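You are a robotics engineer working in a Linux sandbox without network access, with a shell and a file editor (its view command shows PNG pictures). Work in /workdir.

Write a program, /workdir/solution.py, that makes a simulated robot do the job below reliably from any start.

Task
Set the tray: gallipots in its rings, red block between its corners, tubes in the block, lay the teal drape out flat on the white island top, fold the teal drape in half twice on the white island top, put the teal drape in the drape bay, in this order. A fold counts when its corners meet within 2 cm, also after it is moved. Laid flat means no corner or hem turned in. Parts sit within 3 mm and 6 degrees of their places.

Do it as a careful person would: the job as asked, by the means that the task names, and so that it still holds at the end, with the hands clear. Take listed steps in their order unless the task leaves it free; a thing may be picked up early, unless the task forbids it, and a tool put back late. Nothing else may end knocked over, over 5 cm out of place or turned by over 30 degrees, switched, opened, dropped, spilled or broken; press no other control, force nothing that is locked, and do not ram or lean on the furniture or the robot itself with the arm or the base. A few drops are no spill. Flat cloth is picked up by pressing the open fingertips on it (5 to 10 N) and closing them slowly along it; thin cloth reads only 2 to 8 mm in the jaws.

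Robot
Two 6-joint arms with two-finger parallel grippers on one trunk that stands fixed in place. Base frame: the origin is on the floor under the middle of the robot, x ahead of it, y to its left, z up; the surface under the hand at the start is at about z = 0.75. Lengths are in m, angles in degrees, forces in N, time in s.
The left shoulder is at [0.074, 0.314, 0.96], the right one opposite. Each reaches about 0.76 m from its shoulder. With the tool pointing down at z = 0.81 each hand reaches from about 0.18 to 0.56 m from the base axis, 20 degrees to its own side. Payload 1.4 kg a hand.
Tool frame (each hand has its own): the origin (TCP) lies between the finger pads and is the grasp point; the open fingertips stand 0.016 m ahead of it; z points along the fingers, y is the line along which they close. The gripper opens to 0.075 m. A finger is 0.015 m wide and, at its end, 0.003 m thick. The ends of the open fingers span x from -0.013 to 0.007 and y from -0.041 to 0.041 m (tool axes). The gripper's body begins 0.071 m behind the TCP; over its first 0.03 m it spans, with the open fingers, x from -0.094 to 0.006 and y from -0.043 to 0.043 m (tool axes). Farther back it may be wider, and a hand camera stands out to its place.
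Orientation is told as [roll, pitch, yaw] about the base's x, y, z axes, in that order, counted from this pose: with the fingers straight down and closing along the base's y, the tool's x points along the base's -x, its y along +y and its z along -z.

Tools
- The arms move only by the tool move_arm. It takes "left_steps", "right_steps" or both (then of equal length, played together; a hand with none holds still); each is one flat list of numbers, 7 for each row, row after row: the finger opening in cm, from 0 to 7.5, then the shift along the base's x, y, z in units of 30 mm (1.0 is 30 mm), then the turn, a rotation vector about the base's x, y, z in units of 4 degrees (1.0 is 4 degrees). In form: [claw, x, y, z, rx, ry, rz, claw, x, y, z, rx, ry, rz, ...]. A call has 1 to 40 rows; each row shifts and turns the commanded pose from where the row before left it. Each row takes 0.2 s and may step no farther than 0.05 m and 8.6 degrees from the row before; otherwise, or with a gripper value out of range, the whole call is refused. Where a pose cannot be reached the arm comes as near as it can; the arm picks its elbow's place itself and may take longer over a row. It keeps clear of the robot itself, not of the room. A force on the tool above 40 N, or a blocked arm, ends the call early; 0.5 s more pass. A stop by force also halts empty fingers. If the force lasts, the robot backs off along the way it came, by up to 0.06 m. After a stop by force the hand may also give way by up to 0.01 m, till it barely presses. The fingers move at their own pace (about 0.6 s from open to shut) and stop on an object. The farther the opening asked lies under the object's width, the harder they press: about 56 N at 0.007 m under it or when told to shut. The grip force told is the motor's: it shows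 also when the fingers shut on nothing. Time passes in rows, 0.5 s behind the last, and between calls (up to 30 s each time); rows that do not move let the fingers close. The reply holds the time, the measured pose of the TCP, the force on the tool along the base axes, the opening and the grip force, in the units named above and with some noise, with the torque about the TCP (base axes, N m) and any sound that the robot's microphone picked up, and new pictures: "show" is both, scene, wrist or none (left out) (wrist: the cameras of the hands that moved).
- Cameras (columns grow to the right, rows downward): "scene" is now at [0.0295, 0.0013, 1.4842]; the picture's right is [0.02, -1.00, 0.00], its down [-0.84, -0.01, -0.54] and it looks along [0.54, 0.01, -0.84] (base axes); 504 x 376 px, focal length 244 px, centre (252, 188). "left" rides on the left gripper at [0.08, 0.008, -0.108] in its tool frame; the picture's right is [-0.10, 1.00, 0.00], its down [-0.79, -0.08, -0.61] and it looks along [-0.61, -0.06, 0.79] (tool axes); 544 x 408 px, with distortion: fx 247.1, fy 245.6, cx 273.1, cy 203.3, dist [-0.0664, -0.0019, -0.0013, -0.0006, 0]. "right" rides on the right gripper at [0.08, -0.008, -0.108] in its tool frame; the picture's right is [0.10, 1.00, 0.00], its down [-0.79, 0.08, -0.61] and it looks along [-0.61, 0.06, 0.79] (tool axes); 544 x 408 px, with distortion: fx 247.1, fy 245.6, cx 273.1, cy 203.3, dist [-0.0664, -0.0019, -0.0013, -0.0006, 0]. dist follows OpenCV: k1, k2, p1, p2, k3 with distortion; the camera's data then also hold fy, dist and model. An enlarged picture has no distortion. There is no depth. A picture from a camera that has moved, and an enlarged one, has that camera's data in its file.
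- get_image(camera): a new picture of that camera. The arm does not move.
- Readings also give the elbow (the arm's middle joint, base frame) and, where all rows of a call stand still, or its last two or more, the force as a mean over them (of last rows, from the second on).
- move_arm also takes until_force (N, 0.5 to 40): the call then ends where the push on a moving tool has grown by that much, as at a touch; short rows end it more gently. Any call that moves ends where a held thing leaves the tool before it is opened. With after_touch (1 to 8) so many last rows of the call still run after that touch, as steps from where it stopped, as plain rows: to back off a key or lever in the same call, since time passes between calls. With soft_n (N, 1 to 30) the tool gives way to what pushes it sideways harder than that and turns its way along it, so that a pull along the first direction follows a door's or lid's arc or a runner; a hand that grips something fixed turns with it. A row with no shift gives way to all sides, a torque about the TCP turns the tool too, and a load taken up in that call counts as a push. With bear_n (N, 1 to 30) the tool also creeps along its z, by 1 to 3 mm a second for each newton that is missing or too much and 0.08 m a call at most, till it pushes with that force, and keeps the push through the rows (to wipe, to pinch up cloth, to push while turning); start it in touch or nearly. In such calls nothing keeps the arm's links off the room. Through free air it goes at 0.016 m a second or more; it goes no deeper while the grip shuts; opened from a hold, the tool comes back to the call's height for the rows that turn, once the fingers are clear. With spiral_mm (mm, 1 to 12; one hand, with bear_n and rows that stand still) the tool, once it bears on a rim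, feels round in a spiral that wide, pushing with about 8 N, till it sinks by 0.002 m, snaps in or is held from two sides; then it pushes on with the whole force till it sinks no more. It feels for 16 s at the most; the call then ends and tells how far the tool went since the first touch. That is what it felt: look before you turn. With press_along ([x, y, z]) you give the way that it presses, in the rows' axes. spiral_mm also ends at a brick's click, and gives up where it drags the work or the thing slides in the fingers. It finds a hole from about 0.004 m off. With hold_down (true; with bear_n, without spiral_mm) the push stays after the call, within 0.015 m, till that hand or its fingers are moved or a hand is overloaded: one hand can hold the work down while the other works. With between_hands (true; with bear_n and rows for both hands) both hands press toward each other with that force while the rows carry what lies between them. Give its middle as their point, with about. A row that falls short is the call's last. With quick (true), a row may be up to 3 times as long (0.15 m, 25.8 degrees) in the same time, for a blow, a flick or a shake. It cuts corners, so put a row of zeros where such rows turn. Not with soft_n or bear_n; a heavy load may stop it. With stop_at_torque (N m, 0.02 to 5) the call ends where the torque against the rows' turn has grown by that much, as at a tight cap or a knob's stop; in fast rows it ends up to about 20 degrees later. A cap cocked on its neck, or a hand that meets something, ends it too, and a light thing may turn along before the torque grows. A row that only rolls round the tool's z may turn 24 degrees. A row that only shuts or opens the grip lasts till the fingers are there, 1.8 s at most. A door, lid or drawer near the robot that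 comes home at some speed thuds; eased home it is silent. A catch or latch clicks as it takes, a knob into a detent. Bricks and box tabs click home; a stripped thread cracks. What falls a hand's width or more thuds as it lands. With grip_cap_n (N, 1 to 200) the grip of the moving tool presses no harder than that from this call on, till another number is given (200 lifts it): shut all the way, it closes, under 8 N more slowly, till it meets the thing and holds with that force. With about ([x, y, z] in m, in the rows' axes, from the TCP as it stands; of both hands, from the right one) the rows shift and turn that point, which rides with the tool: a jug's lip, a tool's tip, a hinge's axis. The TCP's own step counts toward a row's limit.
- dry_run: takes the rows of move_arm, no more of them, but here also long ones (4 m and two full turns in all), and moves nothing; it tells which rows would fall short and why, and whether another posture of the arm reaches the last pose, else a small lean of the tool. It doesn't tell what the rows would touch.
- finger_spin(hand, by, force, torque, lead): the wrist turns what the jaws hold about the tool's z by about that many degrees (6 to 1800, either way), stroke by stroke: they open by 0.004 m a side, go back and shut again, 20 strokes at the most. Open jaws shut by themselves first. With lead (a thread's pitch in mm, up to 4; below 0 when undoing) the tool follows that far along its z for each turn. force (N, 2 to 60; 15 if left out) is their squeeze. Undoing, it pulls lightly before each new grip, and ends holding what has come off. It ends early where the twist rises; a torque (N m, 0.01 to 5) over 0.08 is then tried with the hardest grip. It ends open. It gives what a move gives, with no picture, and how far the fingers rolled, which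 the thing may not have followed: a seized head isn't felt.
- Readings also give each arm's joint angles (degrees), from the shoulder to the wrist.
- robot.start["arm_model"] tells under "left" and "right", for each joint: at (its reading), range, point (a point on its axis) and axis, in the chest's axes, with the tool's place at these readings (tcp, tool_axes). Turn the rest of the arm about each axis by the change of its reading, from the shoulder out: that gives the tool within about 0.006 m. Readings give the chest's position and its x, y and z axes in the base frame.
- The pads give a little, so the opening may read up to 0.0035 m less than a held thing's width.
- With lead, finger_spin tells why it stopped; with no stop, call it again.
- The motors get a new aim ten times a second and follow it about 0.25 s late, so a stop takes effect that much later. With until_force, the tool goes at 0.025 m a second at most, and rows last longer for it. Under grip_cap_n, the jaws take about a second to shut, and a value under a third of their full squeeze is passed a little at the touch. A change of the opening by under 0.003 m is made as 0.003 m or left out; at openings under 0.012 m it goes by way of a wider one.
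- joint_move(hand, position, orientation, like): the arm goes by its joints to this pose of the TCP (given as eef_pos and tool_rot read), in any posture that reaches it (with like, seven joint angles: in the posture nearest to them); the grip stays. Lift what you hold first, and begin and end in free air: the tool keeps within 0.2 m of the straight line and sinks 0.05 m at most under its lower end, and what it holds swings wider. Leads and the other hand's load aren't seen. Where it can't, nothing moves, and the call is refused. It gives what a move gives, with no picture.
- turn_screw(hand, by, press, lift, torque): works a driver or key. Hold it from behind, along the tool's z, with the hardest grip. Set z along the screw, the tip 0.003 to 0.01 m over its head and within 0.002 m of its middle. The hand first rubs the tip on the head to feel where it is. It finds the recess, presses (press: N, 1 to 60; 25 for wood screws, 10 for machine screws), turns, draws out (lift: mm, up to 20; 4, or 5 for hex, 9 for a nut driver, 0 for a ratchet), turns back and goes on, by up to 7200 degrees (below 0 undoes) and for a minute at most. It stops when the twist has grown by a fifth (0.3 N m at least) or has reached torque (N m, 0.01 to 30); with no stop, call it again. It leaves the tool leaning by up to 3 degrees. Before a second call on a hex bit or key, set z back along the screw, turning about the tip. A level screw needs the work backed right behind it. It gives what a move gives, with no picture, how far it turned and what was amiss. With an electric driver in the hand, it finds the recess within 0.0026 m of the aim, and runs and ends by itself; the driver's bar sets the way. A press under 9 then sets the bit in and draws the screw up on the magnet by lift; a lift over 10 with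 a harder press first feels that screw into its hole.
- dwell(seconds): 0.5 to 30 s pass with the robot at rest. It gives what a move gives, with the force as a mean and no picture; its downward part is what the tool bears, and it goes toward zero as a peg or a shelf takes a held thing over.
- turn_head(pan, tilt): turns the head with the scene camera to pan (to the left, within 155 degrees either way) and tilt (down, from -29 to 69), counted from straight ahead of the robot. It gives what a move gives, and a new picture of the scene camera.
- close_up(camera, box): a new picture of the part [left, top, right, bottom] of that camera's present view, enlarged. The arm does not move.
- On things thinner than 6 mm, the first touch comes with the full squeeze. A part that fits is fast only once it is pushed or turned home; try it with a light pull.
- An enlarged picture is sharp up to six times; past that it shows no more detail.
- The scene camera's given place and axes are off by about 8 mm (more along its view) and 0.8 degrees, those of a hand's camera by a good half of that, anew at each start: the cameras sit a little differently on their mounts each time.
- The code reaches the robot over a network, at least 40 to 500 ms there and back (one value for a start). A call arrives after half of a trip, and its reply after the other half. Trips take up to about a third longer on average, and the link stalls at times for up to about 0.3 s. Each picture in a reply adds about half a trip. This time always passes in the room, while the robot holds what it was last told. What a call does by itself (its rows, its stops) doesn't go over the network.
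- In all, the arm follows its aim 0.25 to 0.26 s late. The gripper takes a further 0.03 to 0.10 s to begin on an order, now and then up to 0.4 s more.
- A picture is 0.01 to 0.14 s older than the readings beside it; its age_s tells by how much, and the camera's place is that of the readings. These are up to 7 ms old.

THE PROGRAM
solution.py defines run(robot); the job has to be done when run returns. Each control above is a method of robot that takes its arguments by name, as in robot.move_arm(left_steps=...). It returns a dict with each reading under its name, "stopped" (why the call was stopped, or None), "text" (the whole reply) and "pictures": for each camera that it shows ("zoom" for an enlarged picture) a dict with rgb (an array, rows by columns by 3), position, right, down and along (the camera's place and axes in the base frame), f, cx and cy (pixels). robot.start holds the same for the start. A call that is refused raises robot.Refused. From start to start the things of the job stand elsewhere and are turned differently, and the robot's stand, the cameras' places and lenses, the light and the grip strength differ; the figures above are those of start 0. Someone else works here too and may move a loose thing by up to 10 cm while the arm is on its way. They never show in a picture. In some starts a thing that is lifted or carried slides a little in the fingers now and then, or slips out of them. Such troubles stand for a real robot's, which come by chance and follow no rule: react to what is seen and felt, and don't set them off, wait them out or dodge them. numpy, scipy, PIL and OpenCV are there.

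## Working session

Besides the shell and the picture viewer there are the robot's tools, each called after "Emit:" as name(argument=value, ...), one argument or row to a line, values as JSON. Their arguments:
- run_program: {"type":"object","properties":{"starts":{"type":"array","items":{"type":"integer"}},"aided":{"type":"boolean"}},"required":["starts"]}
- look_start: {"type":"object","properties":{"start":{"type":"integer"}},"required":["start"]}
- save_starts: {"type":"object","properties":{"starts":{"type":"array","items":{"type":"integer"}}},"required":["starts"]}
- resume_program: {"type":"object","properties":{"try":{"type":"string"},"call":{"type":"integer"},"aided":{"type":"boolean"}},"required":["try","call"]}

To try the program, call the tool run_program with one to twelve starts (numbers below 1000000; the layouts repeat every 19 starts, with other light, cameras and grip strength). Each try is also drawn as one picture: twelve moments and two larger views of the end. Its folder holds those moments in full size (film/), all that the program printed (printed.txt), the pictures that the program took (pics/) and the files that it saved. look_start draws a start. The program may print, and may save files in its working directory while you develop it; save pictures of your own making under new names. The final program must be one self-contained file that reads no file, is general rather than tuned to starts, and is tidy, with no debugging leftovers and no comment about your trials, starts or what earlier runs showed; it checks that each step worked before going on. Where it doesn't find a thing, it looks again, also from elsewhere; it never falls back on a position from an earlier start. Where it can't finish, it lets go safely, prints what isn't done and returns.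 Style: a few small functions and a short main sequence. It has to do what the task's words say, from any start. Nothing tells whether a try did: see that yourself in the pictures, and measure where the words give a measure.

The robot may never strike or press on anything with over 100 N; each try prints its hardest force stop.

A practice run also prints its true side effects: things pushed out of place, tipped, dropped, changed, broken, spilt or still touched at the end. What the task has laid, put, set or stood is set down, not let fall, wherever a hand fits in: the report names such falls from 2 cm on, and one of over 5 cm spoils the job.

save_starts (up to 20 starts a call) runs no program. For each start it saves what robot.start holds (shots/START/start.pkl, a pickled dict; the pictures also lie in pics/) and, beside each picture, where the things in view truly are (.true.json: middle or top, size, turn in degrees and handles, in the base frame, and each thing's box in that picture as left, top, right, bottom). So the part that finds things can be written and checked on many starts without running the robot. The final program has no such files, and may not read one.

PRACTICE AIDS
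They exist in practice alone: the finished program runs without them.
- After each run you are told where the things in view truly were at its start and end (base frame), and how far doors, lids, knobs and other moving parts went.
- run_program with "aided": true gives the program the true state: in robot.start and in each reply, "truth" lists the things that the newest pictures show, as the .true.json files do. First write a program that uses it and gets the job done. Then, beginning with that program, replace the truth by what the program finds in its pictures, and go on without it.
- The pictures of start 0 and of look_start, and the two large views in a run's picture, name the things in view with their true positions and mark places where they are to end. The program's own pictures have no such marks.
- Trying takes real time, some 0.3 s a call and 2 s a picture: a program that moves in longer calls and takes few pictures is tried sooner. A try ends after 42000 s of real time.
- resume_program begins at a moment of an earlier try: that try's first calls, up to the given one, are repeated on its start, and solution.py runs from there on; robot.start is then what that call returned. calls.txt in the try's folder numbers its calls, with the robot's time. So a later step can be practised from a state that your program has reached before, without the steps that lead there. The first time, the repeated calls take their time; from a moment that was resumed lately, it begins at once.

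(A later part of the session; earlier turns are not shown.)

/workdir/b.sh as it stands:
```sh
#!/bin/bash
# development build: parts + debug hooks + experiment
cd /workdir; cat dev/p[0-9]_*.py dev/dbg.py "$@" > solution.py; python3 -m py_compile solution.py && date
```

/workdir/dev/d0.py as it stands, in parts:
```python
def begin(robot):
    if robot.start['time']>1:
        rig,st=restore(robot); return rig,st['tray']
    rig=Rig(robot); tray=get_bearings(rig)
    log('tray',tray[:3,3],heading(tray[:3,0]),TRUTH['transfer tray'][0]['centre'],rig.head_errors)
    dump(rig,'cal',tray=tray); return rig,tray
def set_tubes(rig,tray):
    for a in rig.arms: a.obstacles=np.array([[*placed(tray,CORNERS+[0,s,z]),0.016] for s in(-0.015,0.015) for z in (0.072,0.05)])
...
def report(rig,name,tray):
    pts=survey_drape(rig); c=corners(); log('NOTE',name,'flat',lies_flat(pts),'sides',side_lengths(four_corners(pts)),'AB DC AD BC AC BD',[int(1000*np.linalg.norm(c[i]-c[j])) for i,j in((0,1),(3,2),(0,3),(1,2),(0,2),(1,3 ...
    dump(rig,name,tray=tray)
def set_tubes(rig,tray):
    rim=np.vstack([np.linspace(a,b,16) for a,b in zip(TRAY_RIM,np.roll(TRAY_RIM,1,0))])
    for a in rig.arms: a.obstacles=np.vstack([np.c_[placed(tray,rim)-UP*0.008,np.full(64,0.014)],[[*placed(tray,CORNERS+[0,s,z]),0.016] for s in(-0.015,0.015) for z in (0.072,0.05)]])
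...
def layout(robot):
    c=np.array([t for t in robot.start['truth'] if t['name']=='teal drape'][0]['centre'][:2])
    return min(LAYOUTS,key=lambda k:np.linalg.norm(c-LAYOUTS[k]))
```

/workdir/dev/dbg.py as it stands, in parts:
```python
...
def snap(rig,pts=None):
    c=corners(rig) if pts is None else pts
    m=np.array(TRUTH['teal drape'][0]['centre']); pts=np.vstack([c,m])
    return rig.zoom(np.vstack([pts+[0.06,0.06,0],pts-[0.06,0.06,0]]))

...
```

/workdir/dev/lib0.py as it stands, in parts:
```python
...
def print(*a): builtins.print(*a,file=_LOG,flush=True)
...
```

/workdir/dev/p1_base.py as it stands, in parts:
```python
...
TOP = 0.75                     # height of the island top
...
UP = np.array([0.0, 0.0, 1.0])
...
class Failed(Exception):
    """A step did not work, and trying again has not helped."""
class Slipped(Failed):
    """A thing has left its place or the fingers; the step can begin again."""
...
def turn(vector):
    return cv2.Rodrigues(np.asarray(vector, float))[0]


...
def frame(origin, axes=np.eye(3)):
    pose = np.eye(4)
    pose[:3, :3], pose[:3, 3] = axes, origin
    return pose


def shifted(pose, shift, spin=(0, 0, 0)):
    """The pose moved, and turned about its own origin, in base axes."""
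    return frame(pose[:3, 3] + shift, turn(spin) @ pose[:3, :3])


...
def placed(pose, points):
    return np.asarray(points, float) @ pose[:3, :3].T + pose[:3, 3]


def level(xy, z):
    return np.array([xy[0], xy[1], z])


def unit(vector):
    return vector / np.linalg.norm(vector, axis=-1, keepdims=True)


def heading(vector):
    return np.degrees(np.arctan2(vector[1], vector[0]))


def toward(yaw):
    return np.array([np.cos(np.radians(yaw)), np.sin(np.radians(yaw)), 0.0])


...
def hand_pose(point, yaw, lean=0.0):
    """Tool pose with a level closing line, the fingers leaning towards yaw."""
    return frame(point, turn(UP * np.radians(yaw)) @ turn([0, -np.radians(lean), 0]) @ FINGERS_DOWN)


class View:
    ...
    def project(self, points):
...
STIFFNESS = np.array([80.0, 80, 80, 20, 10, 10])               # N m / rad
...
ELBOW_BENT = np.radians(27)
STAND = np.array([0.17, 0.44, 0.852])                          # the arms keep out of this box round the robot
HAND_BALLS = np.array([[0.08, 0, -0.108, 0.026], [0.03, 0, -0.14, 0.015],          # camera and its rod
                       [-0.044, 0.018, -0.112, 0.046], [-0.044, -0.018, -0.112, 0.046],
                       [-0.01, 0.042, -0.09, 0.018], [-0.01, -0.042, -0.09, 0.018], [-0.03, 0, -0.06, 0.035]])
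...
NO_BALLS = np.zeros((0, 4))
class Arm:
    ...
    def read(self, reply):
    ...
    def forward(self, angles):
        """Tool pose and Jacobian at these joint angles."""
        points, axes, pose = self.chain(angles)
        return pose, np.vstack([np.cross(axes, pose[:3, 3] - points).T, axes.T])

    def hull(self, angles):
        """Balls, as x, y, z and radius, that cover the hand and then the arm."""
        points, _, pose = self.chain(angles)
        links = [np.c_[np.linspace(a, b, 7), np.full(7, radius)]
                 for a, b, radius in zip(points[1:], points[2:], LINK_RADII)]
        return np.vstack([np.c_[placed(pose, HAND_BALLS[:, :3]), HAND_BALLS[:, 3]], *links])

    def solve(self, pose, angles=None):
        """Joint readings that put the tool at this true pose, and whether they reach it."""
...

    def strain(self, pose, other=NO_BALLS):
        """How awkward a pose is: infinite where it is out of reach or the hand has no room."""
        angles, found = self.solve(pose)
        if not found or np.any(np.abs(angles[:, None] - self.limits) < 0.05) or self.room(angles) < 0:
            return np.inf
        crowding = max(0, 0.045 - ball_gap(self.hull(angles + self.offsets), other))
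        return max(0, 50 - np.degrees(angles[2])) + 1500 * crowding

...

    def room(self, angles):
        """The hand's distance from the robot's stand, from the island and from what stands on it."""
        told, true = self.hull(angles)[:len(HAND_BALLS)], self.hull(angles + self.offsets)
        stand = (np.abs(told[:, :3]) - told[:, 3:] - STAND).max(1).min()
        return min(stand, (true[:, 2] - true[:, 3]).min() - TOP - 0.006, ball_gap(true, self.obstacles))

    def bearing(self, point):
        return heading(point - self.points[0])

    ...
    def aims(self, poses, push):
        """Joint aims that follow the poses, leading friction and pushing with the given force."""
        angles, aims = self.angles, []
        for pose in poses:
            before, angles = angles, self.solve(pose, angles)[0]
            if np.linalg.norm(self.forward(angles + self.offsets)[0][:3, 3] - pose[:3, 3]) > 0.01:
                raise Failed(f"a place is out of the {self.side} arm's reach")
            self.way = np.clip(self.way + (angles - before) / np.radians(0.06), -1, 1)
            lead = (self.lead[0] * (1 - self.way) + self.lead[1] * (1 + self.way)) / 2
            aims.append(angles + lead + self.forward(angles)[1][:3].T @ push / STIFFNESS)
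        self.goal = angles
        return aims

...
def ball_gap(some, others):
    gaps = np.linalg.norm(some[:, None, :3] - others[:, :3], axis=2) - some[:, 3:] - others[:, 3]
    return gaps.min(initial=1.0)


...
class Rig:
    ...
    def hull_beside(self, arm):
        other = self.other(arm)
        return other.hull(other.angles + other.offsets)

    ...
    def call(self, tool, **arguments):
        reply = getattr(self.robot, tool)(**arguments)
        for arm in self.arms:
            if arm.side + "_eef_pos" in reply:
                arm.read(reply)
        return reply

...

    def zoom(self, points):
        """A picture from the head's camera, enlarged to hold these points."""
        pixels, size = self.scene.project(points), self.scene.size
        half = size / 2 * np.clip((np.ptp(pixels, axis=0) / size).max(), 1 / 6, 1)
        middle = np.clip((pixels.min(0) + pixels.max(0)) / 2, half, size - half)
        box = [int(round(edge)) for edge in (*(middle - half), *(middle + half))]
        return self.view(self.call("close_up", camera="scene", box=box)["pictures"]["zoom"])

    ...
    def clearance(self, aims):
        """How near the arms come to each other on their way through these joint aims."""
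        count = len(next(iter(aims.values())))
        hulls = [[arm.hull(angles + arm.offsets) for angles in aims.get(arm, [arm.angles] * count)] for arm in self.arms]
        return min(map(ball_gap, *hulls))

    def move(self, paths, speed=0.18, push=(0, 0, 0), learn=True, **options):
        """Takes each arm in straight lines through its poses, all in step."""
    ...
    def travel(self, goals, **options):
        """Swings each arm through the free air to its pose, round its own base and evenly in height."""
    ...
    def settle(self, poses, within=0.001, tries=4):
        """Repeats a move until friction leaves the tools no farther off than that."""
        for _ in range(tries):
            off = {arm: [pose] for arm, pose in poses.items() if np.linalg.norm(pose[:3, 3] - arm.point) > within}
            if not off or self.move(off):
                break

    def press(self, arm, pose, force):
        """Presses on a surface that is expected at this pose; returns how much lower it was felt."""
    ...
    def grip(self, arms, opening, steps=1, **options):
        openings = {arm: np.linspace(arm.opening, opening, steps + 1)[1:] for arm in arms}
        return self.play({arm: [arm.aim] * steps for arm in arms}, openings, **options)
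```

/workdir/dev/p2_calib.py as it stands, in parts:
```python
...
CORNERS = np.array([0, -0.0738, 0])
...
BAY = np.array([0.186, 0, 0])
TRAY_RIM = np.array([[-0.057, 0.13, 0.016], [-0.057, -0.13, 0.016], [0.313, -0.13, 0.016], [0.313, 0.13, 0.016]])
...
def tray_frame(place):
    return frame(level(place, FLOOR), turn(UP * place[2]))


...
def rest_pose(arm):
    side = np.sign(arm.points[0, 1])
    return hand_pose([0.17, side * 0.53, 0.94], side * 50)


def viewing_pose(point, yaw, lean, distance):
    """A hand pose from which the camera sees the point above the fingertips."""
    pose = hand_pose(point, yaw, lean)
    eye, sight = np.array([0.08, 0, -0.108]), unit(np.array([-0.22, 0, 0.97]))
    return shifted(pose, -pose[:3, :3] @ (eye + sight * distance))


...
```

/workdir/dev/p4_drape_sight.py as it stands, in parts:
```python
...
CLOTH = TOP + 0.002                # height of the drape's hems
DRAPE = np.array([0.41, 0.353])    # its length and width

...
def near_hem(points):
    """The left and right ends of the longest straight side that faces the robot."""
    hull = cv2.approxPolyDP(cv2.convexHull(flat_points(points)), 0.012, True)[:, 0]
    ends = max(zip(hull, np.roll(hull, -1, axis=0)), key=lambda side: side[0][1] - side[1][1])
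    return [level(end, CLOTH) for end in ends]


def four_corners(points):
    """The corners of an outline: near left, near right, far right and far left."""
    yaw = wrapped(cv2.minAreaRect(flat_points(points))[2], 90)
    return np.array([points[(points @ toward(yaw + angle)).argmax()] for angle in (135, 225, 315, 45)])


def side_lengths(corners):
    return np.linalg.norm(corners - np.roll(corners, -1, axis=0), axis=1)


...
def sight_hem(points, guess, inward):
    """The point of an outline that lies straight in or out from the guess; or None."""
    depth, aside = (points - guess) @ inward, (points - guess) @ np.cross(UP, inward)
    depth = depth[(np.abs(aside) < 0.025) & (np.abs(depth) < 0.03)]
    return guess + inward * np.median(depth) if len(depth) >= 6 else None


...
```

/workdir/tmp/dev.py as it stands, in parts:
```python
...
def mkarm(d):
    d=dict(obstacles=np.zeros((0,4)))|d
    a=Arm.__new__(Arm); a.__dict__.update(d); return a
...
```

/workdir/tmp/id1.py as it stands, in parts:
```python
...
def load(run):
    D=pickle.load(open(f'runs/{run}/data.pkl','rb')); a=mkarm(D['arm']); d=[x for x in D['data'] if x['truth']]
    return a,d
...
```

View /workdir/tmp/m.png

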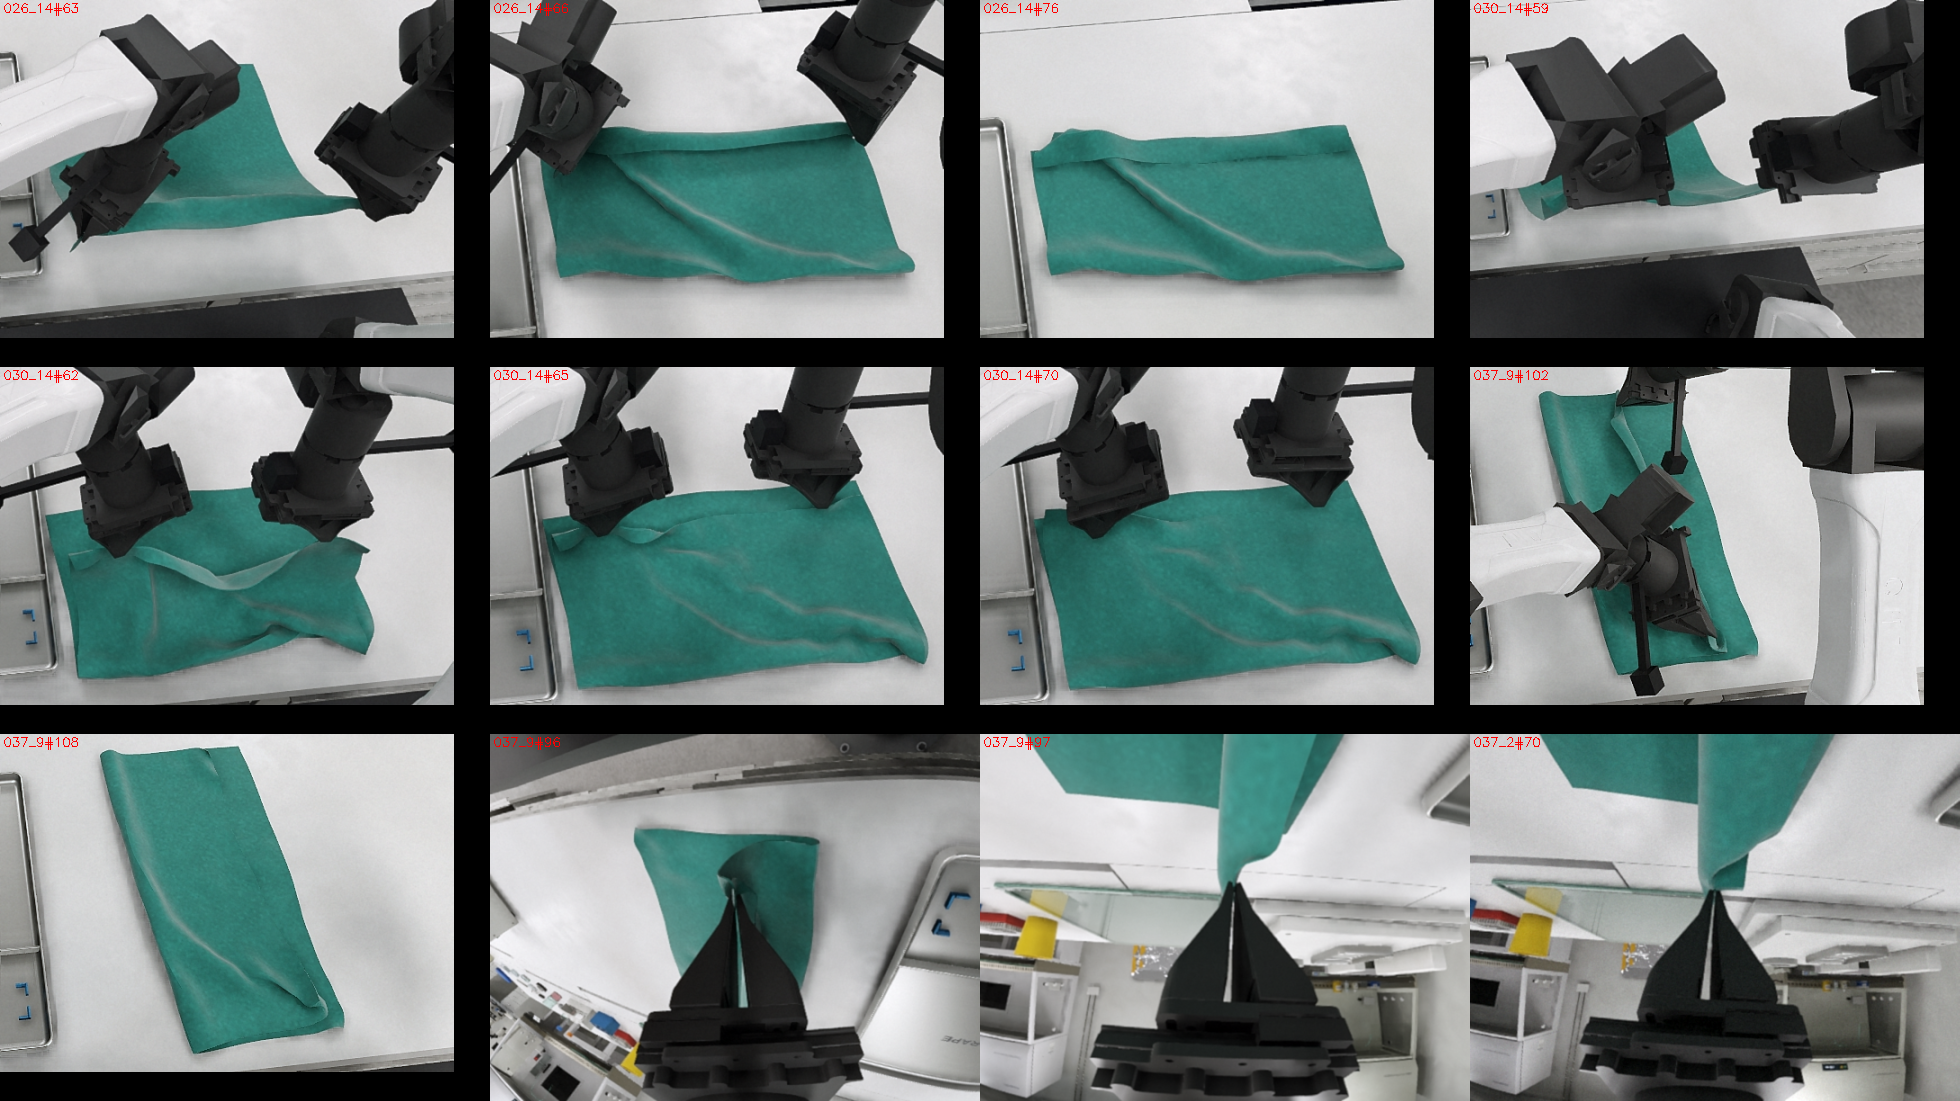

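```bash
cd /workdir && python3 - <<'E'
s=open('dev/p1_base.py').read()
s=s.replace('''    def strain(self, pose, other=NO_BALLS):
        """How awkward a pose is: infinite where it is out of reach or the hand has no room."""
        angles, found = self.solve(pose)
        if not found or np.any(np.abs(angles[:, None] - self.limits) < 0.05) or self.room(angles) < 0:
            return np.inf
''','''    def strain(self, pose, other=NO_BALLS, force=0):
        """How awkward a pose is: infinite where it is out of reach or the hand has no room."""
        angles, found = self.solve(pose)
        if not found or np.any(np.abs(angles[:, None] - self.limits) < 0.05) or self.room(angles, force) < 0:
            return np.inf
''')
s=s.replace('''    def room(self, angles):
        """The hand's distance from the robot's stand, from the island and from what stands on it."""
        told, true = self.hull(angles)[:len(HAND_BALLS)], self.hull(angles + self.offsets)
        stand = (np.abs(told[:, :3]) - told[:, 3:] - STAND).max(1).min()
''','''    def room(self, angles, force=0):
        """The hand's distance from the robot's stand, from the island and from what stands on it."""
        aim = angles + self.yielding(angles, -UP * force) if force else angles
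        told, true = self.hull(aim)[:len(HAND_BALLS)], self.hull(angles + self.offsets)
        stand = (np.abs(told[:, :3]) - told[:, 3:] - STAND).max(1).min()
''')
s=s.replace('''    def bearing(self, point):''','''    def yielding(self, angles, push):
        """How far the joints' aims have to lie beyond their angles for the tool to push so."""
        return self.forward(angles)[1][:3].T @ push / STIFFNESS

    def bearing(self, point):''')
s=s.replace("aims.append(angles + lead + self.forward(angles)[1][:3].T @ push / STIFFNESS)","aims.append(angles + lead + self.yielding(angles, push))")
s=s.replace("STAND = np.array([0.17, 0.44, 0.852])","STAND = np.array([0.176, 0.44, 0.858])")
open('dev/p1_base.py','w').write(s)
E
cat > dev/p5_drape.py <<'E'


# ---------------------------------------------------------------- holding the drape by a hem

FINGER_END = 0.016
BESIDE = 0.008                 # a hem is taken with one finger on it and one so far beside it
PRESS = 10
LEANS, ROLLS = np.arange(-20, 51, 5), np.arange(-42, 91, 6)
P = dict(bite=0.026, slack=0.006, roll=-12, reach=0.016)


class Hold:
    """A hand's place on a hem, so far along it from a corner; `inward` points across the hem into the cloth."""

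    def __init__(self, arm, corner, along, reach, inward, side, lean=0, roll=0):
        self.arm, self.corner, self.along, self.reach, self.inward = arm, corner, along, reach, inward
        self.side, self.lean, self.roll = side, lean, roll

    @property
    def tip(self):
        return placed(self.arm.pose, [0, 0, FINGER_END])

    def pose(self, tip, lean, roll):
        """The tool's pose, leaning along the hem and rolled inwards about it, with the fingertips there."""
        upright = hand_pose(tip, heading(self.inward) + 90 * self.side, lean)
        axes = turn(np.cross(self.inward, UP) * np.radians(roll)) @ upright[:3, :3]
        return frame(tip - axes[:, 2] * FINGER_END, axes)

    def sight(self, view, doubt):
        """Finds the corner, and the hand's place on the hem, in a picture; tells whether both show."""
        points = teal_outline(view)
        corner = sight_corner(points, self.corner, self.along, self.inward, doubt)
        hem = None if corner is None else sight_hem(points, corner + self.along * self.reach, self.inward)
        if hem is not None:
            self.corner, self.hem = corner, level(hem, TOP)
        return hem is not None

    def ease(self, tips, roll, other, rolls=ROLLS, force=0):
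        """The lean and roll nearest to the wanted ones that reach these places at ease beside the other arm."""
        best = (np.inf, None)
        for cost, *tilt in sorted((1.5 * abs(a - self.lean) + abs(b - roll), a, b) for a in LEANS for b in rolls):
            if cost >= best[0]:
                break
            for tip in tips:
                cost += self.arm.strain(self.pose(tip, *tilt), other, force) / len(tips) if cost < best[0] else 0
            best = min(best, (cost, tilt), key=lambda option: option[0])
        if best[1] is None:
            raise Failed(f"the drape is out of the {self.arm.side} arm's reach")
        return best[1]


def look_at_hem(rig, hold, tilt):
    """Brings the hand over its place on the hem, and returns a picture that shows the corner."""
    arm = hold.arm
    for height, doubt in ((0.06, 0.04), (0.14, 0.12), (0.06, 0.04), (0.1, 0.12), (0.06, 0.04)):
        over = level(hold.corner + hold.along * hold.reach + hold.inward * 0.01, TOP + height)
        rig.travel({arm: hold.pose(over, *hold.ease([over], tilt, rig.hull_beside(arm)))})
        view = rig.look(arm)
        if hold.sight(view, doubt) and doubt < 0.05:
            return view
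    raise Slipped("the drape's hem was not where it had been seen")


def scoop(rig, hold, tilt, bite):
    """Presses one fingertip on the cloth and sweeps the hem up against it with the other."""
    arm = hold.arm
    for bite in bite + np.array([0, 0.003, 0.006, 0.009]):
        arm.opening = opening = bite + BESIDE
        view = look_at_hem(rig, hold, tilt)
        for _ in range(4):
            tip = hold.hem + hold.inward * (bite - opening / 2)
            lean, _ = hold.ease([tip, tip + hold.inward * opening / 2], tilt, rig.hull_beside(arm), [tilt], PRESS)
            lower = rig.press(arm, hold.pose(tip, lean, tilt), PRESS)
            view.refresh()
            hold.sight(view, 0.04)
            off = (hold.tip - hold.hem) @ hold.inward + opening / 2 - bite
            log('NOTE press', arm.side, round(lower, 4), 'lean', lean, 'off', round(off, 4), 'J3', round(np.degrees(arm.angles[2])))
            if abs(lower) < 0.004 and abs(off) < 0.004:
                break
        inner = level(hold.tip + hold.inward * opening / 2, TOP)
        widths = np.r_[np.arange(opening - 0.005, 0.0115, -0.005), 0]
        poses = [hold.pose(inner - hold.inward * max(width, 0.003) / 2, lean, tilt) for width in widths]
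        if rig.play({arm: arm.aims(poses, -PRESS * UP)}, {arm: widths}):
            rig.grip([arm], 0)
        rig.move({arm: [shifted(poses[-1], UP * 0.012)]}, speed=0.05, learn=False)
        hold.taken = (inner - hold.hem) @ hold.inward
        log('NOTE scoop', arm.side, arm.width, 'taken', round(hold.taken, 4), 'reach', round((inner - hold.corner) @ hold.along, 4))
        if arm.width > 0.0008:
            hold.reach, hold.start, hold.lean = (inner - hold.corner) @ hold.along, inner, lean
            return
        rig.grip([arm], opening)
        rig.move({arm: [shifted(poses[0], UP * 0.05)]})
    raise Failed("the drape's hem could not be picked up")


def carry(rig, ways, rolls=None, speed=0.12):
    """Takes the fingertips of each hold through its points, all in step."""
    last, paths = {hold: hold.tip for hold in ways}, {hold.arm: [] for hold in ways}
    hulls = {arm: arm.hull(arm.angles + arm.offsets) for arm in rig.arms}
    for index, ends in enumerate(zip(*ways.values())):
        count = int(max(np.linalg.norm(end - last[hold]) for hold, end in zip(ways, ends)) / 0.06) + 1
        for tips in np.linspace(list(last.values()), ends, count + 1)[1:]:
            for hold, tip in zip(ways, tips):
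                arm, other = hold.arm, hulls[rig.other(hold.arm)]
                pose = hold.pose(tip, *hold.ease([tip], hold.roll if rolls is None else rolls[index], other))
                paths[arm].append(pose)
                hulls[arm] = arm.hull(arm.solve(pose)[0] + arm.offsets)
        last = dict(zip(ways, ends))
    rig.move(paths, speed=speed)
    if any(hold.arm.opening == 0 and hold.arm.width < 0.0008 for hold in ways):
        raise Slipped("the drape slipped out of the fingers")


def let_go(rig, holds, way, sweep):
    """Opens the fingers towards the side where the hem is to fall, and strokes it down that way."""
    widths, aims = [0.012, 0.022], {}
    for hold in holds:
        closing = hold.arm.pose[:3, 1] * np.sign(hold.arm.pose[:3, 1] @ way)
        aims[hold.arm] = hold.arm.aims([shifted(hold.arm.pose, closing * width / 2) for width in widths], np.zeros(3))
    rig.play(aims, {hold.arm: widths for hold in holds})
    carry(rig, {hold: hold.tip + np.outer([sweep, sweep, 0], way) + np.outer([0.003, 0.03, 0.09], UP) for hold in holds},
          speed=0.07)
    for hold in holds[::-1]:
        rig.travel({hold.arm: rest_pose(hold.arm)})


# ---------------------------------------------------------------- spreading, folding and stowing the drape

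def spread(rig, tray):
    """Lifts the drape by its near hem till it hangs free, and lays it down towards the robot."""
    left, right = near_hem(survey_drape(rig))
    across = unit(left - right)
    inward = np.cross(across, UP)
    holds = [Hold(rig.left, left, -across, 0.02, inward, -1), Hold(rig.right, right, across, 0.02, inward, -1)]
    for hold in holds:
        scoop(rig, hold, 1, 0.027)
    hanging = DRAPE[0] - holds[0].taken
    carry(rig, {hold: [hold.start + inward * 0.1 + UP * 0.17, hold.start + inward * 0.12 + UP * (hanging + 0.035)]
                for hold in holds}, [20, 60])
    rim = placed(tray, TRAY_RIM).min(0)
    corner = level([max(0.258, rim[0] - 0.02), min(-0.05, rim[1] - 0.03)], TOP)
    span = np.linalg.norm(holds[0].start - holds[1].start)
    for hold in holds:
        hold.inward, hold.lean = toward(0), 0
    ends = {hold: corner + [hold.taken, -holds[0].reach - aside, 0] for hold, aside in zip(holds, (0, span))}
    carry(rig, {hold: [end + [0.3, 0, hanging + 0.04]] for hold, end in ends.items()}, [75])
    carry(rig, {hold: [end + [0.395, 0, hanging + 0.03]] for hold, end in ends.items()}, [75])
    path = np.array([[0.345, 0, hanging - 0.015], [0.21, 0, 0.26], [0.03, 0, 0.09]])
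    carry(rig, {hold: end + path for hold, end in ends.items()}, [65, 45, 10], speed=0.23)
    carry(rig, {hold: end + [[0, 0, 0.04], [-0.004, 0, 0.008]] for hold, end in ends.items()}, speed=0.08)
    let_go(rig, holds, toward(180), 0)


def fold(rig, holds, length, tilt, bite, back):
    """Lifts a hem and draws it back, which brings the opposite one nearer, and lays its corners on that one's."""
    way = holds[0].inward
    for hold in holds[::-1]:
        scoop(rig, hold, tilt, bite)
        carry(rig, {hold: [hold.start + UP * 0.015]}, speed=0.08)
    span, half = np.linalg.norm(holds[0].start - holds[1].start), length / 2 - bite
    carry(rig, {hold: hold.start + hold.along * P['slack'] / 2 + np.outer([0, -0.3 * back, -back], way)
                + np.outer([0.06, half * 0.8, half], UP) for hold in holds})
    free = {hold: hold.corner + way * (length / 2 + bite + 0.08 - back) for hold in holds}
    probe(rig, 'up')
    for short, up in (([0.9], [0.95]), ([0.45], [0.68]), ([0.22, 0.07, 0], [0.42, 0.2, 0.08])):
        ends = {hold: level(free[hold] + hold.along * hold.reach - way * hold.taken, TOP) for hold in holds}
        closer = max(0, np.linalg.norm(ends[holds[0]] - ends[holds[1]]) - span) / 2 + P['slack'] * (short[-1] > 0) / 2
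        carry(rig, {hold: ends[hold] + closer * hold.along + half * (np.outer(up, UP) - np.outer(short, way))
                    for hold in holds}, speed=0.1)
        for hold in holds if short[-1] else []:
            seen = sight_corner(teal_outline(rig.look(hold.arm)), free[hold], hold.along, -way, 0.07)
            log('NOTE free', hold.arm.side, None if seen is None else (seen[:2], (seen - free[hold])[:2]))
            free[hold] = free[hold] if seen is None else seen
    rig.settle({hold.arm: shifted(hold.arm.pose, ends[hold] + closer * hold.along + UP * 0.012 - hold.tip) for hold in holds}, 0.002, 2)
    log('NOTE closer', round(closer, 4), 'tips', [hold.tip for hold in holds], [np.degrees(hold.arm.angles[2]).round() for hold in holds])
    probe(rig, 'over')
    let_go(rig, holds, way, 0.015)


def fold_across(rig, tray):
    """The first fold: the left hem goes over onto the right one."""
    near, _, _, far = four_corners(survey_drape(rig))
    along = unit(far - near)
    way = np.cross(along, UP)
    crease = min(-0.09, tray[1, 3] - 0.2)
    fold(rig, [Hold(rig.left, near, along, P['reach'], way, 1, roll=6),
               Hold(rig.right, far, -along, P['reach'], way, 1, lean=35, roll=-24)],
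         DRAPE[1], 1, P['bite'], crease - near[1] + P['bite'] + 0.08)


def fold_lengthwise(rig):
    """The second fold: the strip's near end goes over onto its far end."""
    left, right, far_right, far_left = four_corners(survey_drape(rig))
    way = unit(far_left + far_right - left - right)
    across = np.cross(UP, way)
    fold(rig, [Hold(rig.left, left, -across, 0.025, way, -1, lean=10),
               Hold(rig.right, right, across, 0.02, way, 1, lean=35, roll=-6)], DRAPE[0], 3, 0.03, 0.03)


def stow(rig, tray):
    """Takes the folded drape by its left side and draws it into the bay."""
    near, right, _, far = corners = four_corners(survey_drape(rig))
    along, width = unit(far - near), side_lengths(corners)[[0, 2]].mean()
    hold = Hold(rig.left, near, along, np.linalg.norm(far - near) / 2, np.cross(along, UP), 1)
    scoop(rig, hold, 5, 0.035)
    probe(rig, 'held')
    hanging = width - hold.taken
    end = placed(tray, BAY + [0, width / 2 - hold.taken, 0])
    hold.inward = -tray[:3, 1]
    aside = level([end[0], hold.start[1] + 0.03], TOP + hanging - 0.015)
    carry(rig, {hold: [hold.start + UP * 0.07, aside]})
    probe(rig, 'up')
    carry(rig, {hold: [end + hold.inward * 0.11 + UP * (hanging - 0.015), end + hold.inward * 0.03 + UP * 0.05, end + UP * 0.012]})
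    probe(rig, 'in')
    let_go(rig, [hold], -hold.inward, 0)
E
cat > tmp/fake.py <<'E'
# kinematics-only harness: exec() it, then rig,tray=fake('036_start14'); CL[0]= corner list
exec(open('/workdir/tmp/dev.py').read())
import time
def log(*a):
    if VERB[0]: print(*a)
VERB=[False]; CL=[None]; STAT={}
def probe(*a): pass
def dump(*a,**k): pass
class V:
    def refresh(s): pass
def outline_of(c): return np.vstack([np.linspace(a,b,200) for a,b in zip(c,np.roll(c,-1,0))])
def teal_outline(view,z=CLOTH): return outline_of(np.array([level(p,CLOTH) for p in CL[0]]))
def survey_drape(rig): return teal_outline(None)
class Fake(Rig):
    def look(s,arm=None): return V()
    def play(s,aims,openings=None,**o):
        c=s.clearance(aims); fn=sys._getframe(1); names=[]
        while fn: names.append(fn.f_code.co_name); fn=fn.f_back
        names='<'.join(n for n in names[:5] if n not in('move','<module>'))
        if c<0.03: print('   clearance %.3f'%c,names)
        for a,L in aims.items():
            pushing=np.abs(L[-1]-a.goal).max()>0.015 if hasattr(a,'goal') else False
            for q in L:
                h=a.hull(q)[:len(HAND_BALLS)]; st=(np.abs(h[:,:3])-h[:,3:]-[.17,.44,.852]).max(1).min()
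                t=a.hull(q+a.offsets); ob=ball_gap(t,a.obstacles)
                if st<0 or (ob<-0.002 and not pushing): print('   %s stand %.3f obstacle %.3f'%(a.side,st,ob),names); break
            j3=np.degrees(min(q[2] for q in L))
            if j3<38: print('   %s J3 %.0f'%(a.side,j3),names)
            a.aim=L[-1]; a.angles=a.goal.copy(); a.told=a.forward(a.angles)[0]
            if openings: a.opening=openings[a][-1]
            a.width=max(a.opening,0.002)
def fake(run,tray_xy=None):
    st=pickle.load(open(f'/workdir/runs/{run}/cal.pkl','rb'))
    rig=Fake.__new__(Fake); rig.left,rig.right=rig.arms=[mkarm(d) for d in st['arms']]
    tray=st['tray'] if tray_xy is None else tray_frame([tray_xy[0]-0.128,tray_xy[1],0])
    rim=np.vstack([np.linspace(a,b,16) for a,b in zip(TRAY_RIM,np.roll(TRAY_RIM,1,0))])
    for a in rig.arms: a.obstacles=np.vstack([np.c_[placed(tray,rim)-UP*0.008,np.full(64,0.014)],[[*placed(tray,CORNERS+[0,s,z]),0.016] for s in(-0.015,0.015) for z in (0.072,0.05)]])
    return rig,tray
def rect(x,y,lx,ly,yaw=0): return [np.array([x,y,0])+toward(yaw)*a+toward(yaw-90)*b for a,b in((0,0),(0,ly),(lx,ly),(lx,0))]
E
cat > tmp/t2.py <<'E'
exec(open('/workdir/tmp/fake.py').read())
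_sc=sight_corner
def sight_corner(p,g,a,i,d): return g if d==0.07 else _sc(p,g,a,i,d)
def attempt(name,f,*a):
    t=time.time()
    try: f(*a); print(' ',name,'ok %.0fs'%(time.time()-t))
    except Failed as e:
        import traceback; print(' ',name,'FAILED',e,[fr.name for fr in traceback.extract_tb(e.__traceback__)])
for run,xy in (('036_start14',(.428,.08)),('036_start5',(.478,.13)),('036_start17',(.428,.23))):
    print(run,xy)
    x0=max(.258,xy[0]-.205); y0=min(-.05,xy[1]-.16); yc=min(-.09,xy[1]-.2)
    rig,tray=fake(run,xy); CL[0]=rect(.3,y0-.08,.2,.353); attempt('spread',spread,rig,tray)
    rig,tray=fake(run,xy); CL[0]=rect(x0,y0,.405,.353); attempt('fold1',fold_across,rig,tray)
    rig,tray=fake(run,xy); CL[0]=rect(x0-.01,yc,.405,.172,-3); attempt('fold2',fold_lengthwise,rig)
    rig,tray=fake(run,xy); CL[0]=rect(x0+.08,yc,.2,.172,-3); attempt('stow',stow,rig,tray)
E
python3 tmp/t2.py
```

```text
036_start14 (0.428, 0.08)
   left J3 32 carry<spread<attempt
  spread ok 4s
  fold1 ok 2s
  fold2 FAILED the drape is out of the left arm's reach ['attempt', 'fold_lengthwise', 'fold', 'scoop', 'ease']
  stow ok 0s
036_start5 (0.478, 0.13)
   left J3 38 scoop<spread<attempt
   left J3 32 carry<spread<attempt
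  spread ok 3s
   right J3 31 press<scoop<fold<fold_across
   right J3 32 press<scoop<fold<fold_across<attempt
   right J3 37 scoop<fold<fold_across<attempt
  fold1 ok 1s
  fold2 ok 2s
  stow ok 1s
036_start17 (0.428, 0.23)
   left J3 37 scoop<spread<attempt
   left J3 36 carry<spread<attempt
  spread ok 3s
  fold1 ok 2s
  fold2 FAILED the drape is out of the left arm's reach ['attempt', 'fold_lengthwise', 'fold', 'scoop', 'ease']
   left J3 36 scoop<stow<attempt
  stow ok 1s
```

```bash
cd /workdir && cat > tmp/t3.py <<'E'
exec(open('/workdir/tmp/fake.py').read())
Z=np.zeros(3)
for run in ('036_start14','036_start5','036_start17','036_start9'):
  rig,tray=fake(run,(.428,.08)); L,R=rig.arms
  for arm,side,y,leans in ((L,-1,-.145,(0,10,20,30)),(R,1,-.275,(20,35))):
    h=Hold(arm,Z,Z,0,toward(0),side)
    for lean in leans:
        out=[]
        for x in (.24,.25,.26,.27,.28):
            q,ok=arm.solve(h.pose(np.array([x,y,.75]),lean,3)); aim=q+arm.yielding(q,-UP*10)
            hh=arm.hull(aim)[:len(HAND_BALLS)]; d=(np.abs(hh[:,:3])-hh[:,3:]-[.17,.44,.852]).max(1)
            out.append('%d st%.3f(%d) ob%.3f J3 %d'%(ok,d.min(),d.argmin(),ball_gap(arm.hull(q+arm.offsets),arm.obstacles),np.degrees(q[2])))
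        print(run[-2:],arm.side[0],lean,' | '.join(out))
E
python3 tmp/t3.py
```

```text
14 l 0 1 st-0.012(3) ob0.057 J3 42 | 1 st-0.002(3) ob0.051 J3 39 | 1 st0.008(3) ob0.045 J3 36 | 1 st0.018(3) ob0.040 J3 32 | 0 st0.027(3) ob0.034 J3 27
14 l 10 1 st-0.013(3) ob0.039 J3 68 | 1 st-0.003(3) ob0.032 J3 66 | 1 st0.007(3) ob0.024 J3 64 | 1 st0.017(3) ob0.018 J3 62 | 1 st0.027(3) ob0.013 J3 60
14 l 20 1 st-0.013(3) ob0.027 J3 86 | 1 st-0.004(3) ob0.017 J3 84 | 1 st0.006(3) ob0.008 J3 83 | 1 st0.016(3) ob-0.001 J3 81 | 1 st0.026(3) ob-0.008 J3 79
14 l 30 1 st-0.014(3) ob0.016 J3 100 | 1 st-0.004(3) ob0.012 J3 98 | 1 st0.006(3) ob0.003 J3 97 | 1 st0.015(3) ob-0.007 J3 95 | 1 st0.025(3) ob-0.016 J3 94
14 r 20 1 st-0.005(2) ob0.185 J3 158 | 1 st0.005(2) ob0.184 J3 155 | 1 st0.015(2) ob0.185 J3 153 | 1 st0.025(2) ob0.184 J3 151 | 1 st0.035(2) ob0.185 J3 149
14 r 35 1 st-0.002(2) ob0.204 J3 154 | 1 st0.008(2) ob0.204 J3 152 | 1 st0.017(2) ob0.204 J3 150 | 1 st0.027(2) ob0.204 J3 148 | 1 st0.037(2) ob0.204 J3 145
t5 l 0 1 st-0.012(3) ob0.057 J3 43 | 1 st-0.002(3) ob0.051 J3 40 | 1 st0.008(3) ob0.045 J3 36 | 1 st0.017(3) ob0.040 J3 32 | 0 st0.027(3) ob0.035 J3 27
t5 l 10 1 st-0.013(3) ob0.039 J3 68 | 1 st-0.003(3) ob0.032 J3 67 | 1 st0.006(3) ob0.024 J3 65 | 1 st0.016(3) ob0.018 J3 63 | 1 st0.026(3) ob0.013 J3 61
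t5 l 20 1 st-0.014(3) ob0.027 J3 86 | 1 st-0.004(3) ob0.017 J3 85 | 1 st0.006(3) ob0.008 J3 83 | 1 st0.015(3) ob-0.001 J3 81 | 1 st0.025(3) ob-0.008 J3 79
t5 l 30 1 st-0.014(3) ob0.016 J3 100 | 1 st-0.005(3) ob0.012 J3 99 | 1 st0.005(3) ob0.003 J3 97 | 1 st0.015(3) ob-0.007 J3 96 | 1 st0.024(3) ob-0.016 J3 94
t5 r 20 1 st-0.006(2) ob0.185 J3 158 | 1 st0.004(2) ob0.184 J3 156 | 1 st0.014(2) ob0.185 J3 153 | 1 st0.023(2) ob0.184 J3 151 | 1 st0.033(2) ob0.185 J3 149
t5 r 35 1 st-0.003(2) ob0.204 J3 154 | 1 st0.007(2) ob0.204 J3 152 | 1 st0.017(2) ob0.204 J3 150 | 1 st0.026(2) ob0.204 J3 148 | 1 st0.036(2) ob0.204 J3 146
17 l 0 1 st-0.016(3) ob0.057 J3 43 | 1 st-0.006(3) ob0.051 J3 40 | 1 st0.003(3) ob0.045 J3 36 | 1 st0.013(3) ob0.040 J3 32 | 0 st0.023(3) ob0.034 J3 27
17 l 10 1 st-0.017(3) ob0.039 J3 68 | 1 st-0.007(3) ob0.032 J3 66 | 1 st0.003(3) ob0.024 J3 65 | 1 st0.012(3) ob0.018 J3 63 | 1 st0.022(3) ob0.013 J3 60
17 l 20 1 st-0.017(3) ob0.027 J3 86 | 1 st-0.008(3) ob0.017 J3 84 | 1 st0.002(3) ob0.008 J3 83 | 1 st0.012(3) ob-0.001 J3 81 | 1 st0.022(3) ob-0.008 J3 79
17 l 30 1 st-0.018(3) ob0.016 J3 100 | 1 st-0.008(3) ob0.012 J3 99 | 1 st0.002(3) ob0.003 J3 97 | 1 st0.011(3) ob-0.007 J3 96 | 1 st0.021(3) ob-0.016 J3 94
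17 r 20 1 st-0.011(2) ob0.185 J3 158 | 1 st-0.002(2) ob0.184 J3 156 | 1 st0.008(2) ob0.185 J3 154 | 1 st0.018(2) ob0.184 J3 151 | 1 st0.028(2) ob0.185 J3 149
17 r 35 1 st-0.009(2) ob0.204 J3 155 | 1 st0.001(2) ob0.204 J3 152 | 1 st0.011(2) ob0.204 J3 150 | 1 st0.020(2) ob0.204 J3 148 | 1 st0.030(2) ob0.204 J3 146
t9 l 0 1 st-0.003(3) ob0.057 J3 42 | 1 st0.007(3) ob0.051 J3 39 | 1 st0.017(3) ob0.045 J3 36 | 1 st0.026(3) ob0.040 J3 31 | 0 st0.035(3) ob0.034 J3 27
t9 l 10 1 st-0.004(3) ob0.039 J3 68 | 1 st0.005(3) ob0.032 J3 66 | 1 st0.015(3) ob0.024 J3 64 | 1 st0.025(3) ob0.018 J3 62 | 1 st0.035(3) ob0.013 J3 60
t9 l 20 1 st-0.006(3) ob0.027 J3 86 | 1 st0.004(3) ob0.017 J3 84 | 1 st0.014(3) ob0.008 J3 83 | 1 st0.023(3) ob-0.001 J3 81 | 1 st0.033(3) ob-0.008 J3 79
t9 l 30 1 st-0.007(3) ob0.016 J3 100 | 1 st0.003(3) ob0.012 J3 99 | 1 st0.012(3) ob0.003 J3 97 | 1 st0.022(3) ob-0.007 J3 96 | 1 st0.032(3) ob-0.016 J3 94
t9 r 20 1 st-0.008(2) ob0.185 J3 158 | 1 st0.002(2) ob0.184 J3 156 | 1 st0.011(2) ob0.185 J3 153 | 1 st0.021(2) ob0.184 J3 151 | 1 st0.031(2) ob0.185 J3 149
t9 r 35 1 st-0.005(2) ob0.204 J3 154 | 1 st0.005(2) ob0.204 J3 152 | 1 st0.015(2) ob0.204 J3 150 | 1 st0.024(2) ob0.204 J3 148 | 1 st0.034(2) ob0.204 J3 146
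```

```bash
cd /workdir && python3 - <<'E'
s=open('dev/p5_drape.py').read()
s=s.replace("corner = level([max(0.258, rim[0] - 0.02), min(-0.05, rim[1] - 0.03)], TOP)","corner = level([max(0.268, rim[0] - 0.012), min(-0.075, rim[1] - 0.03)], TOP)")
s=s.replace('''    carry(rig, {hold: [end + [0.395, 0, hanging + 0.03]] for hold, end in ends.items()}, [75])
    path = np.array([[0.345, 0, hanging - 0.015], [0.21, 0, 0.26], [0.03, 0, 0.09]])''','''    run = 0.645 - corner[0]
    carry(rig, {hold: [end + [run, 0, hanging + 0.03]] for hold, end in ends.items()}, [75])
    path = np.array([[run - 0.05, 0, hanging - 0.015], [0.2, 0, 0.26], [0.025, 0, 0.09]])''')
s=s.replace("crease = min(-0.09, tray[1, 3] - 0.2)","crease = min(-0.105, tray[1, 3] - 0.2)")
s=s.replace('''# ---------------------------------------------------------------- spreading, folding''','''def easiest(arm, poses, other=NO_BALLS, force=0):
    """The first of some lists of poses that the arm takes at ease, else the least awkward one."""
    best = (np.inf, None)
    for option in poses:
        strain = max(arm.strain(pose, other, force) for pose in option)
        if strain == 0:
            return option
        best = min(best, (strain, option), key=lambda found: found[0])
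    if best[1] is None:
        raise Failed(f"a place is out of the {arm.side} arm's reach")
    return best[1]


def slide_cloth(rig, arm, point, shift, force=5):
    """Presses the shut fingertips on the top layer of the cloth and slides it along."""
    ends = [level(point, CLOTH), level(point + shift, CLOTH)]
    hands = (hand_pose([0, 0, 0], arm.bearing(point) + yaw, lean) for lean in range(0, 51, 5) for yaw in (0, 45, -45, 90, -90))
    start, end = easiest(arm, ([shifted(hand, tip - hand[:3, 2] * FINGER_END) for tip in ends] for hand in hands),
                         rig.hull_beside(arm), force)
    arm.opening = 0.012
    rig.travel({arm: shifted(start, UP * 0.04)})
    for _ in range(3):
        if abs(rig.press(arm, start, force)) < 0.004:
            break
    start, way = arm.pose, unit(shift)
    done, push = 0.0, force * (0.5 * way - UP)
    for _ in range(3):
        lead = np.linalg.norm(shift) - done if done else 0
        steps = np.linspace(done, np.linalg.norm(shift) + lead, 2 + int(np.linalg.norm(shift) / 0.006))[1:]
        rig.play({arm: arm.aims([shifted(start, way * step) for step in steps], push)})
        done = (arm.point - start[:3, 3]) @ way
        log('NOTE slide', start[:3, 3], shift, arm.point - start[:3, 3])
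        if done > np.linalg.norm(shift) - 0.002:
            break
    rig.move({arm: [shifted(arm.pose, UP * 0.012), shifted(arm.pose, UP * 0.07)]}, speed=0.08, learn=False)


# ---------------------------------------------------------------- spreading, folding''')
s=s.replace('''def fold(rig, holds''','''def smooth(rig):
    """Draws the far corners forward where a ridge keeps a side short."""
    corners = four_corners(survey_drape(rig))
    for near, far, other in (corners[[0, 3, 2]], corners[[1, 2, 3]]):
        way, short = unit(far - near), DRAPE[0] - np.linalg.norm(far - near)
        if short > 0.009:
            slide_cloth(rig, rig.right, far - way * 0.05 + unit(other - far) * 0.045, way * short)
    rig.travel({rig.right: rest_pose(rig.right)})


def fold(rig, holds''')
open('dev/p5_drape.py','w').write(s)
s=open('dev/p1_base.py').read()
s=s.replace('''    def zoom(self, points):
        """A picture from the head's camera, enlarged to hold these points."""
        pixels, size = self.scene.project(points), self.scene.size
''','''    def zoom(self, points, arm=None):
        """A picture from this arm's camera, or from the head's, enlarged to hold these points."""
        whole = self.look(arm) if arm else self.scene
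        pixels, size = whole.project(points), whole.size
''').replace('''return self.view(self.call("close_up", camera="scene", box=box)["pictures"]["zoom"])''','''return self.view(self.call("close_up", camera=arm.side if arm else "scene", box=box)["pictures"]["zoom"], arm)''')
open('dev/p1_base.py','w').write(s)
s=open('dev/p4_drape_sight.py').read()
s=s.replace("np.array([0.41, 0.353])","np.array([0.412, 0.353])")
open('dev/p4_drape_sight.py','w').write(s)
s=open('tmp/t2.py').read()
s=s.replace("x0=max(.258,xy[0]-.205); y0=min(-.05,xy[1]-.16); yc=min(-.09,xy[1]-.2)","x0=max(.268,xy[0]-.197); y0=min(-.075,xy[1]-.16); yc=min(-.105,xy[1]-.2)")
s=s.replace("    rig,tray=fake(run,xy); CL[0]=rect(x0,y0,.405","    rig,tray=fake(run,xy); CL[0]=rect(x0,y0,.385,.353); attempt('smooth',smooth,rig)\n    rig,tray=fake(run,xy); attempt('nudge',slide_cloth,rig,rig.right,np.array([x0+.03,yc-.15,0]),np.array([-.015,-.01,0]));attempt('nudge',slide_cloth,rig,rig.right,np.array([x0+.38,yc-.15,0]),np.array([.015,-.01,0]))\n    rig,tray=fake(run,xy); CL[0]=rect(x0,y0,.41")
open('tmp/t2.py','w').write(s)
E
python3 tmp/t2.py
```

```text
036_start14 (0.428, 0.08)
   left J3 37 carry<spread<attempt
  spread ok 4s
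  smooth ok 1s
  nudge ok 0s
  nudge ok 0s
  fold1 ok 2s
  fold2 ok 3s
   left J3 36 scoop<stow<attempt
  stow ok 1s
036_start5 (0.478, 0.13)
   left J3 34 carry<spread<attempt
  spread ok 5s
  smooth ok 0s
  nudge ok 0s
  nudge ok 0s
   right J3 29 press<scoop<fold<fold_across
   right J3 31 press<scoop<fold<fold_across<attempt
   right J3 35 scoop<fold<fold_across<attempt
   right J3 37 scoop<fold<fold_across<attempt
  fold1 ok 1s
  fold2 ok 3s
  stow ok 1s
036_start17 (0.428, 0.23)
   left J3 34 carry<spread<attempt
  spread ok 3s
  smooth ok 0s
  nudge ok 0s
  nudge ok 0s
   left J3 36 let_go<fold<fold_across<attempt
  fold1 ok 1s
  fold2 ok 3s
   left J3 37 scoop<stow<attempt
   left J3 33 scoop<stow<attempt
  stow ok 1s
```

```bash
cd /workdir && sed -i 's/max(0.268, rim\[0\] - 0.012)/max(0.268, rim[0] - 0.018)/' dev/p5_drape.py && cat >> dev/d0.py <<'E'
def inspect(rig,arm,p,yaws=(90,)):
    box=p+np.array([[.045,.045,0],[-.045,-.045,0],[.045,-.045,0],[-.045,.045,0]])
    for yaw in yaws:
        pose,=easiest(arm,([viewing_pose(p,yaw+dy,lean,0.2)] for lean in range(5,46,5) for dy in (0,-20,-40)),rig.hull_beside(arm))
        rig.travel({arm:pose}); rig.zoom(box,arm)
def true_nudges(rig):
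    R=rig.right
    for rnd in range(3):
        rig.travel({R:rest_pose(R)}); c=corners(rig); moved=False
        for top,bot in ((0,1),(3,2)):
            p=level(c[bot],CLOTH)
            rig.zoom(p+np.array([[.06,.06,0],[-.06,-.06,0]]))
        for top,bot in ((0,1),(3,2)):
            p=level(c[bot],CLOTH); e=level(c[bot]-c[top],0)
            if rnd==0: inspect(rig,R,p)
            if np.linalg.norm(e)>0.006 and rnd<2:
                a=unit(level(c[2]+c[1]-2*c[bot],0)); b=np.cross(UP,a); b*=np.sign(b[1])
                slide_cloth(rig,R,level(c[top],CLOTH)+0.02*(a+b),e); moved=True
        if not moved: break
    rig.travel({R:rest_pose(R)})
E
cat > dev/e16.py <<'E'
def run(robot):
    k=layout(robot)
    P.update({14:dict(),5:dict(slack=.015),9:dict(),17:dict(slack=.015),2:dict(reach=.025),11:dict(reach=.025,slack=.015)}[k]); log('NOTE',P)
    rig,tray=begin(robot); set_tubes(rig,tray)
    try:
        spread(rig,tray); report(rig,'laid',tray)
        smooth(rig); report(rig,'flat',tray)
        fold_across(rig,tray); report(rig,'fold1',tray)
        true_nudges(rig); report(rig,'nudged',tray)
        fold_lengthwise(rig); report(rig,'fold2',tray)
        stow(rig,tray); report(rig,'bay',tray)
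    except Failed as e:
        import traceback; log('NOTE FAILED',e,[fr.name for fr in traceback.extract_tb(e.__traceback__)]); snap(rig)
E
./b.sh dev/d0.py dev/e16.py
cat > tmp/g.sh <<'E'
#!/bin/bash
# g.sh RUN [pattern to drop]
cd /workdir; for d in runs/$1*; do echo "== ${d#runs/}"; grep -E "^(DRAPE|NOTE)|reach,|stopped|left the" $d/log.txt | grep -v -E "NOTE probe|${2:-zzzz}" | sed -E "s/ \| .* (stopped in|left hand out|right hand out)/ \1/; s/\{'top_z': ([0-9.]*), 'lies_open': /\1 /; s/NOTE //; s/array|np.float64//g; s/approached as far as the arm can: //; s/; the commanded pose.*//; s/[][(),}]/ /g; s/ +/ /g; s/0\.([0-9])/.\1/g" | uniq | cut -c1-170; done
E
```

```text
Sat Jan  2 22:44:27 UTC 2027
```

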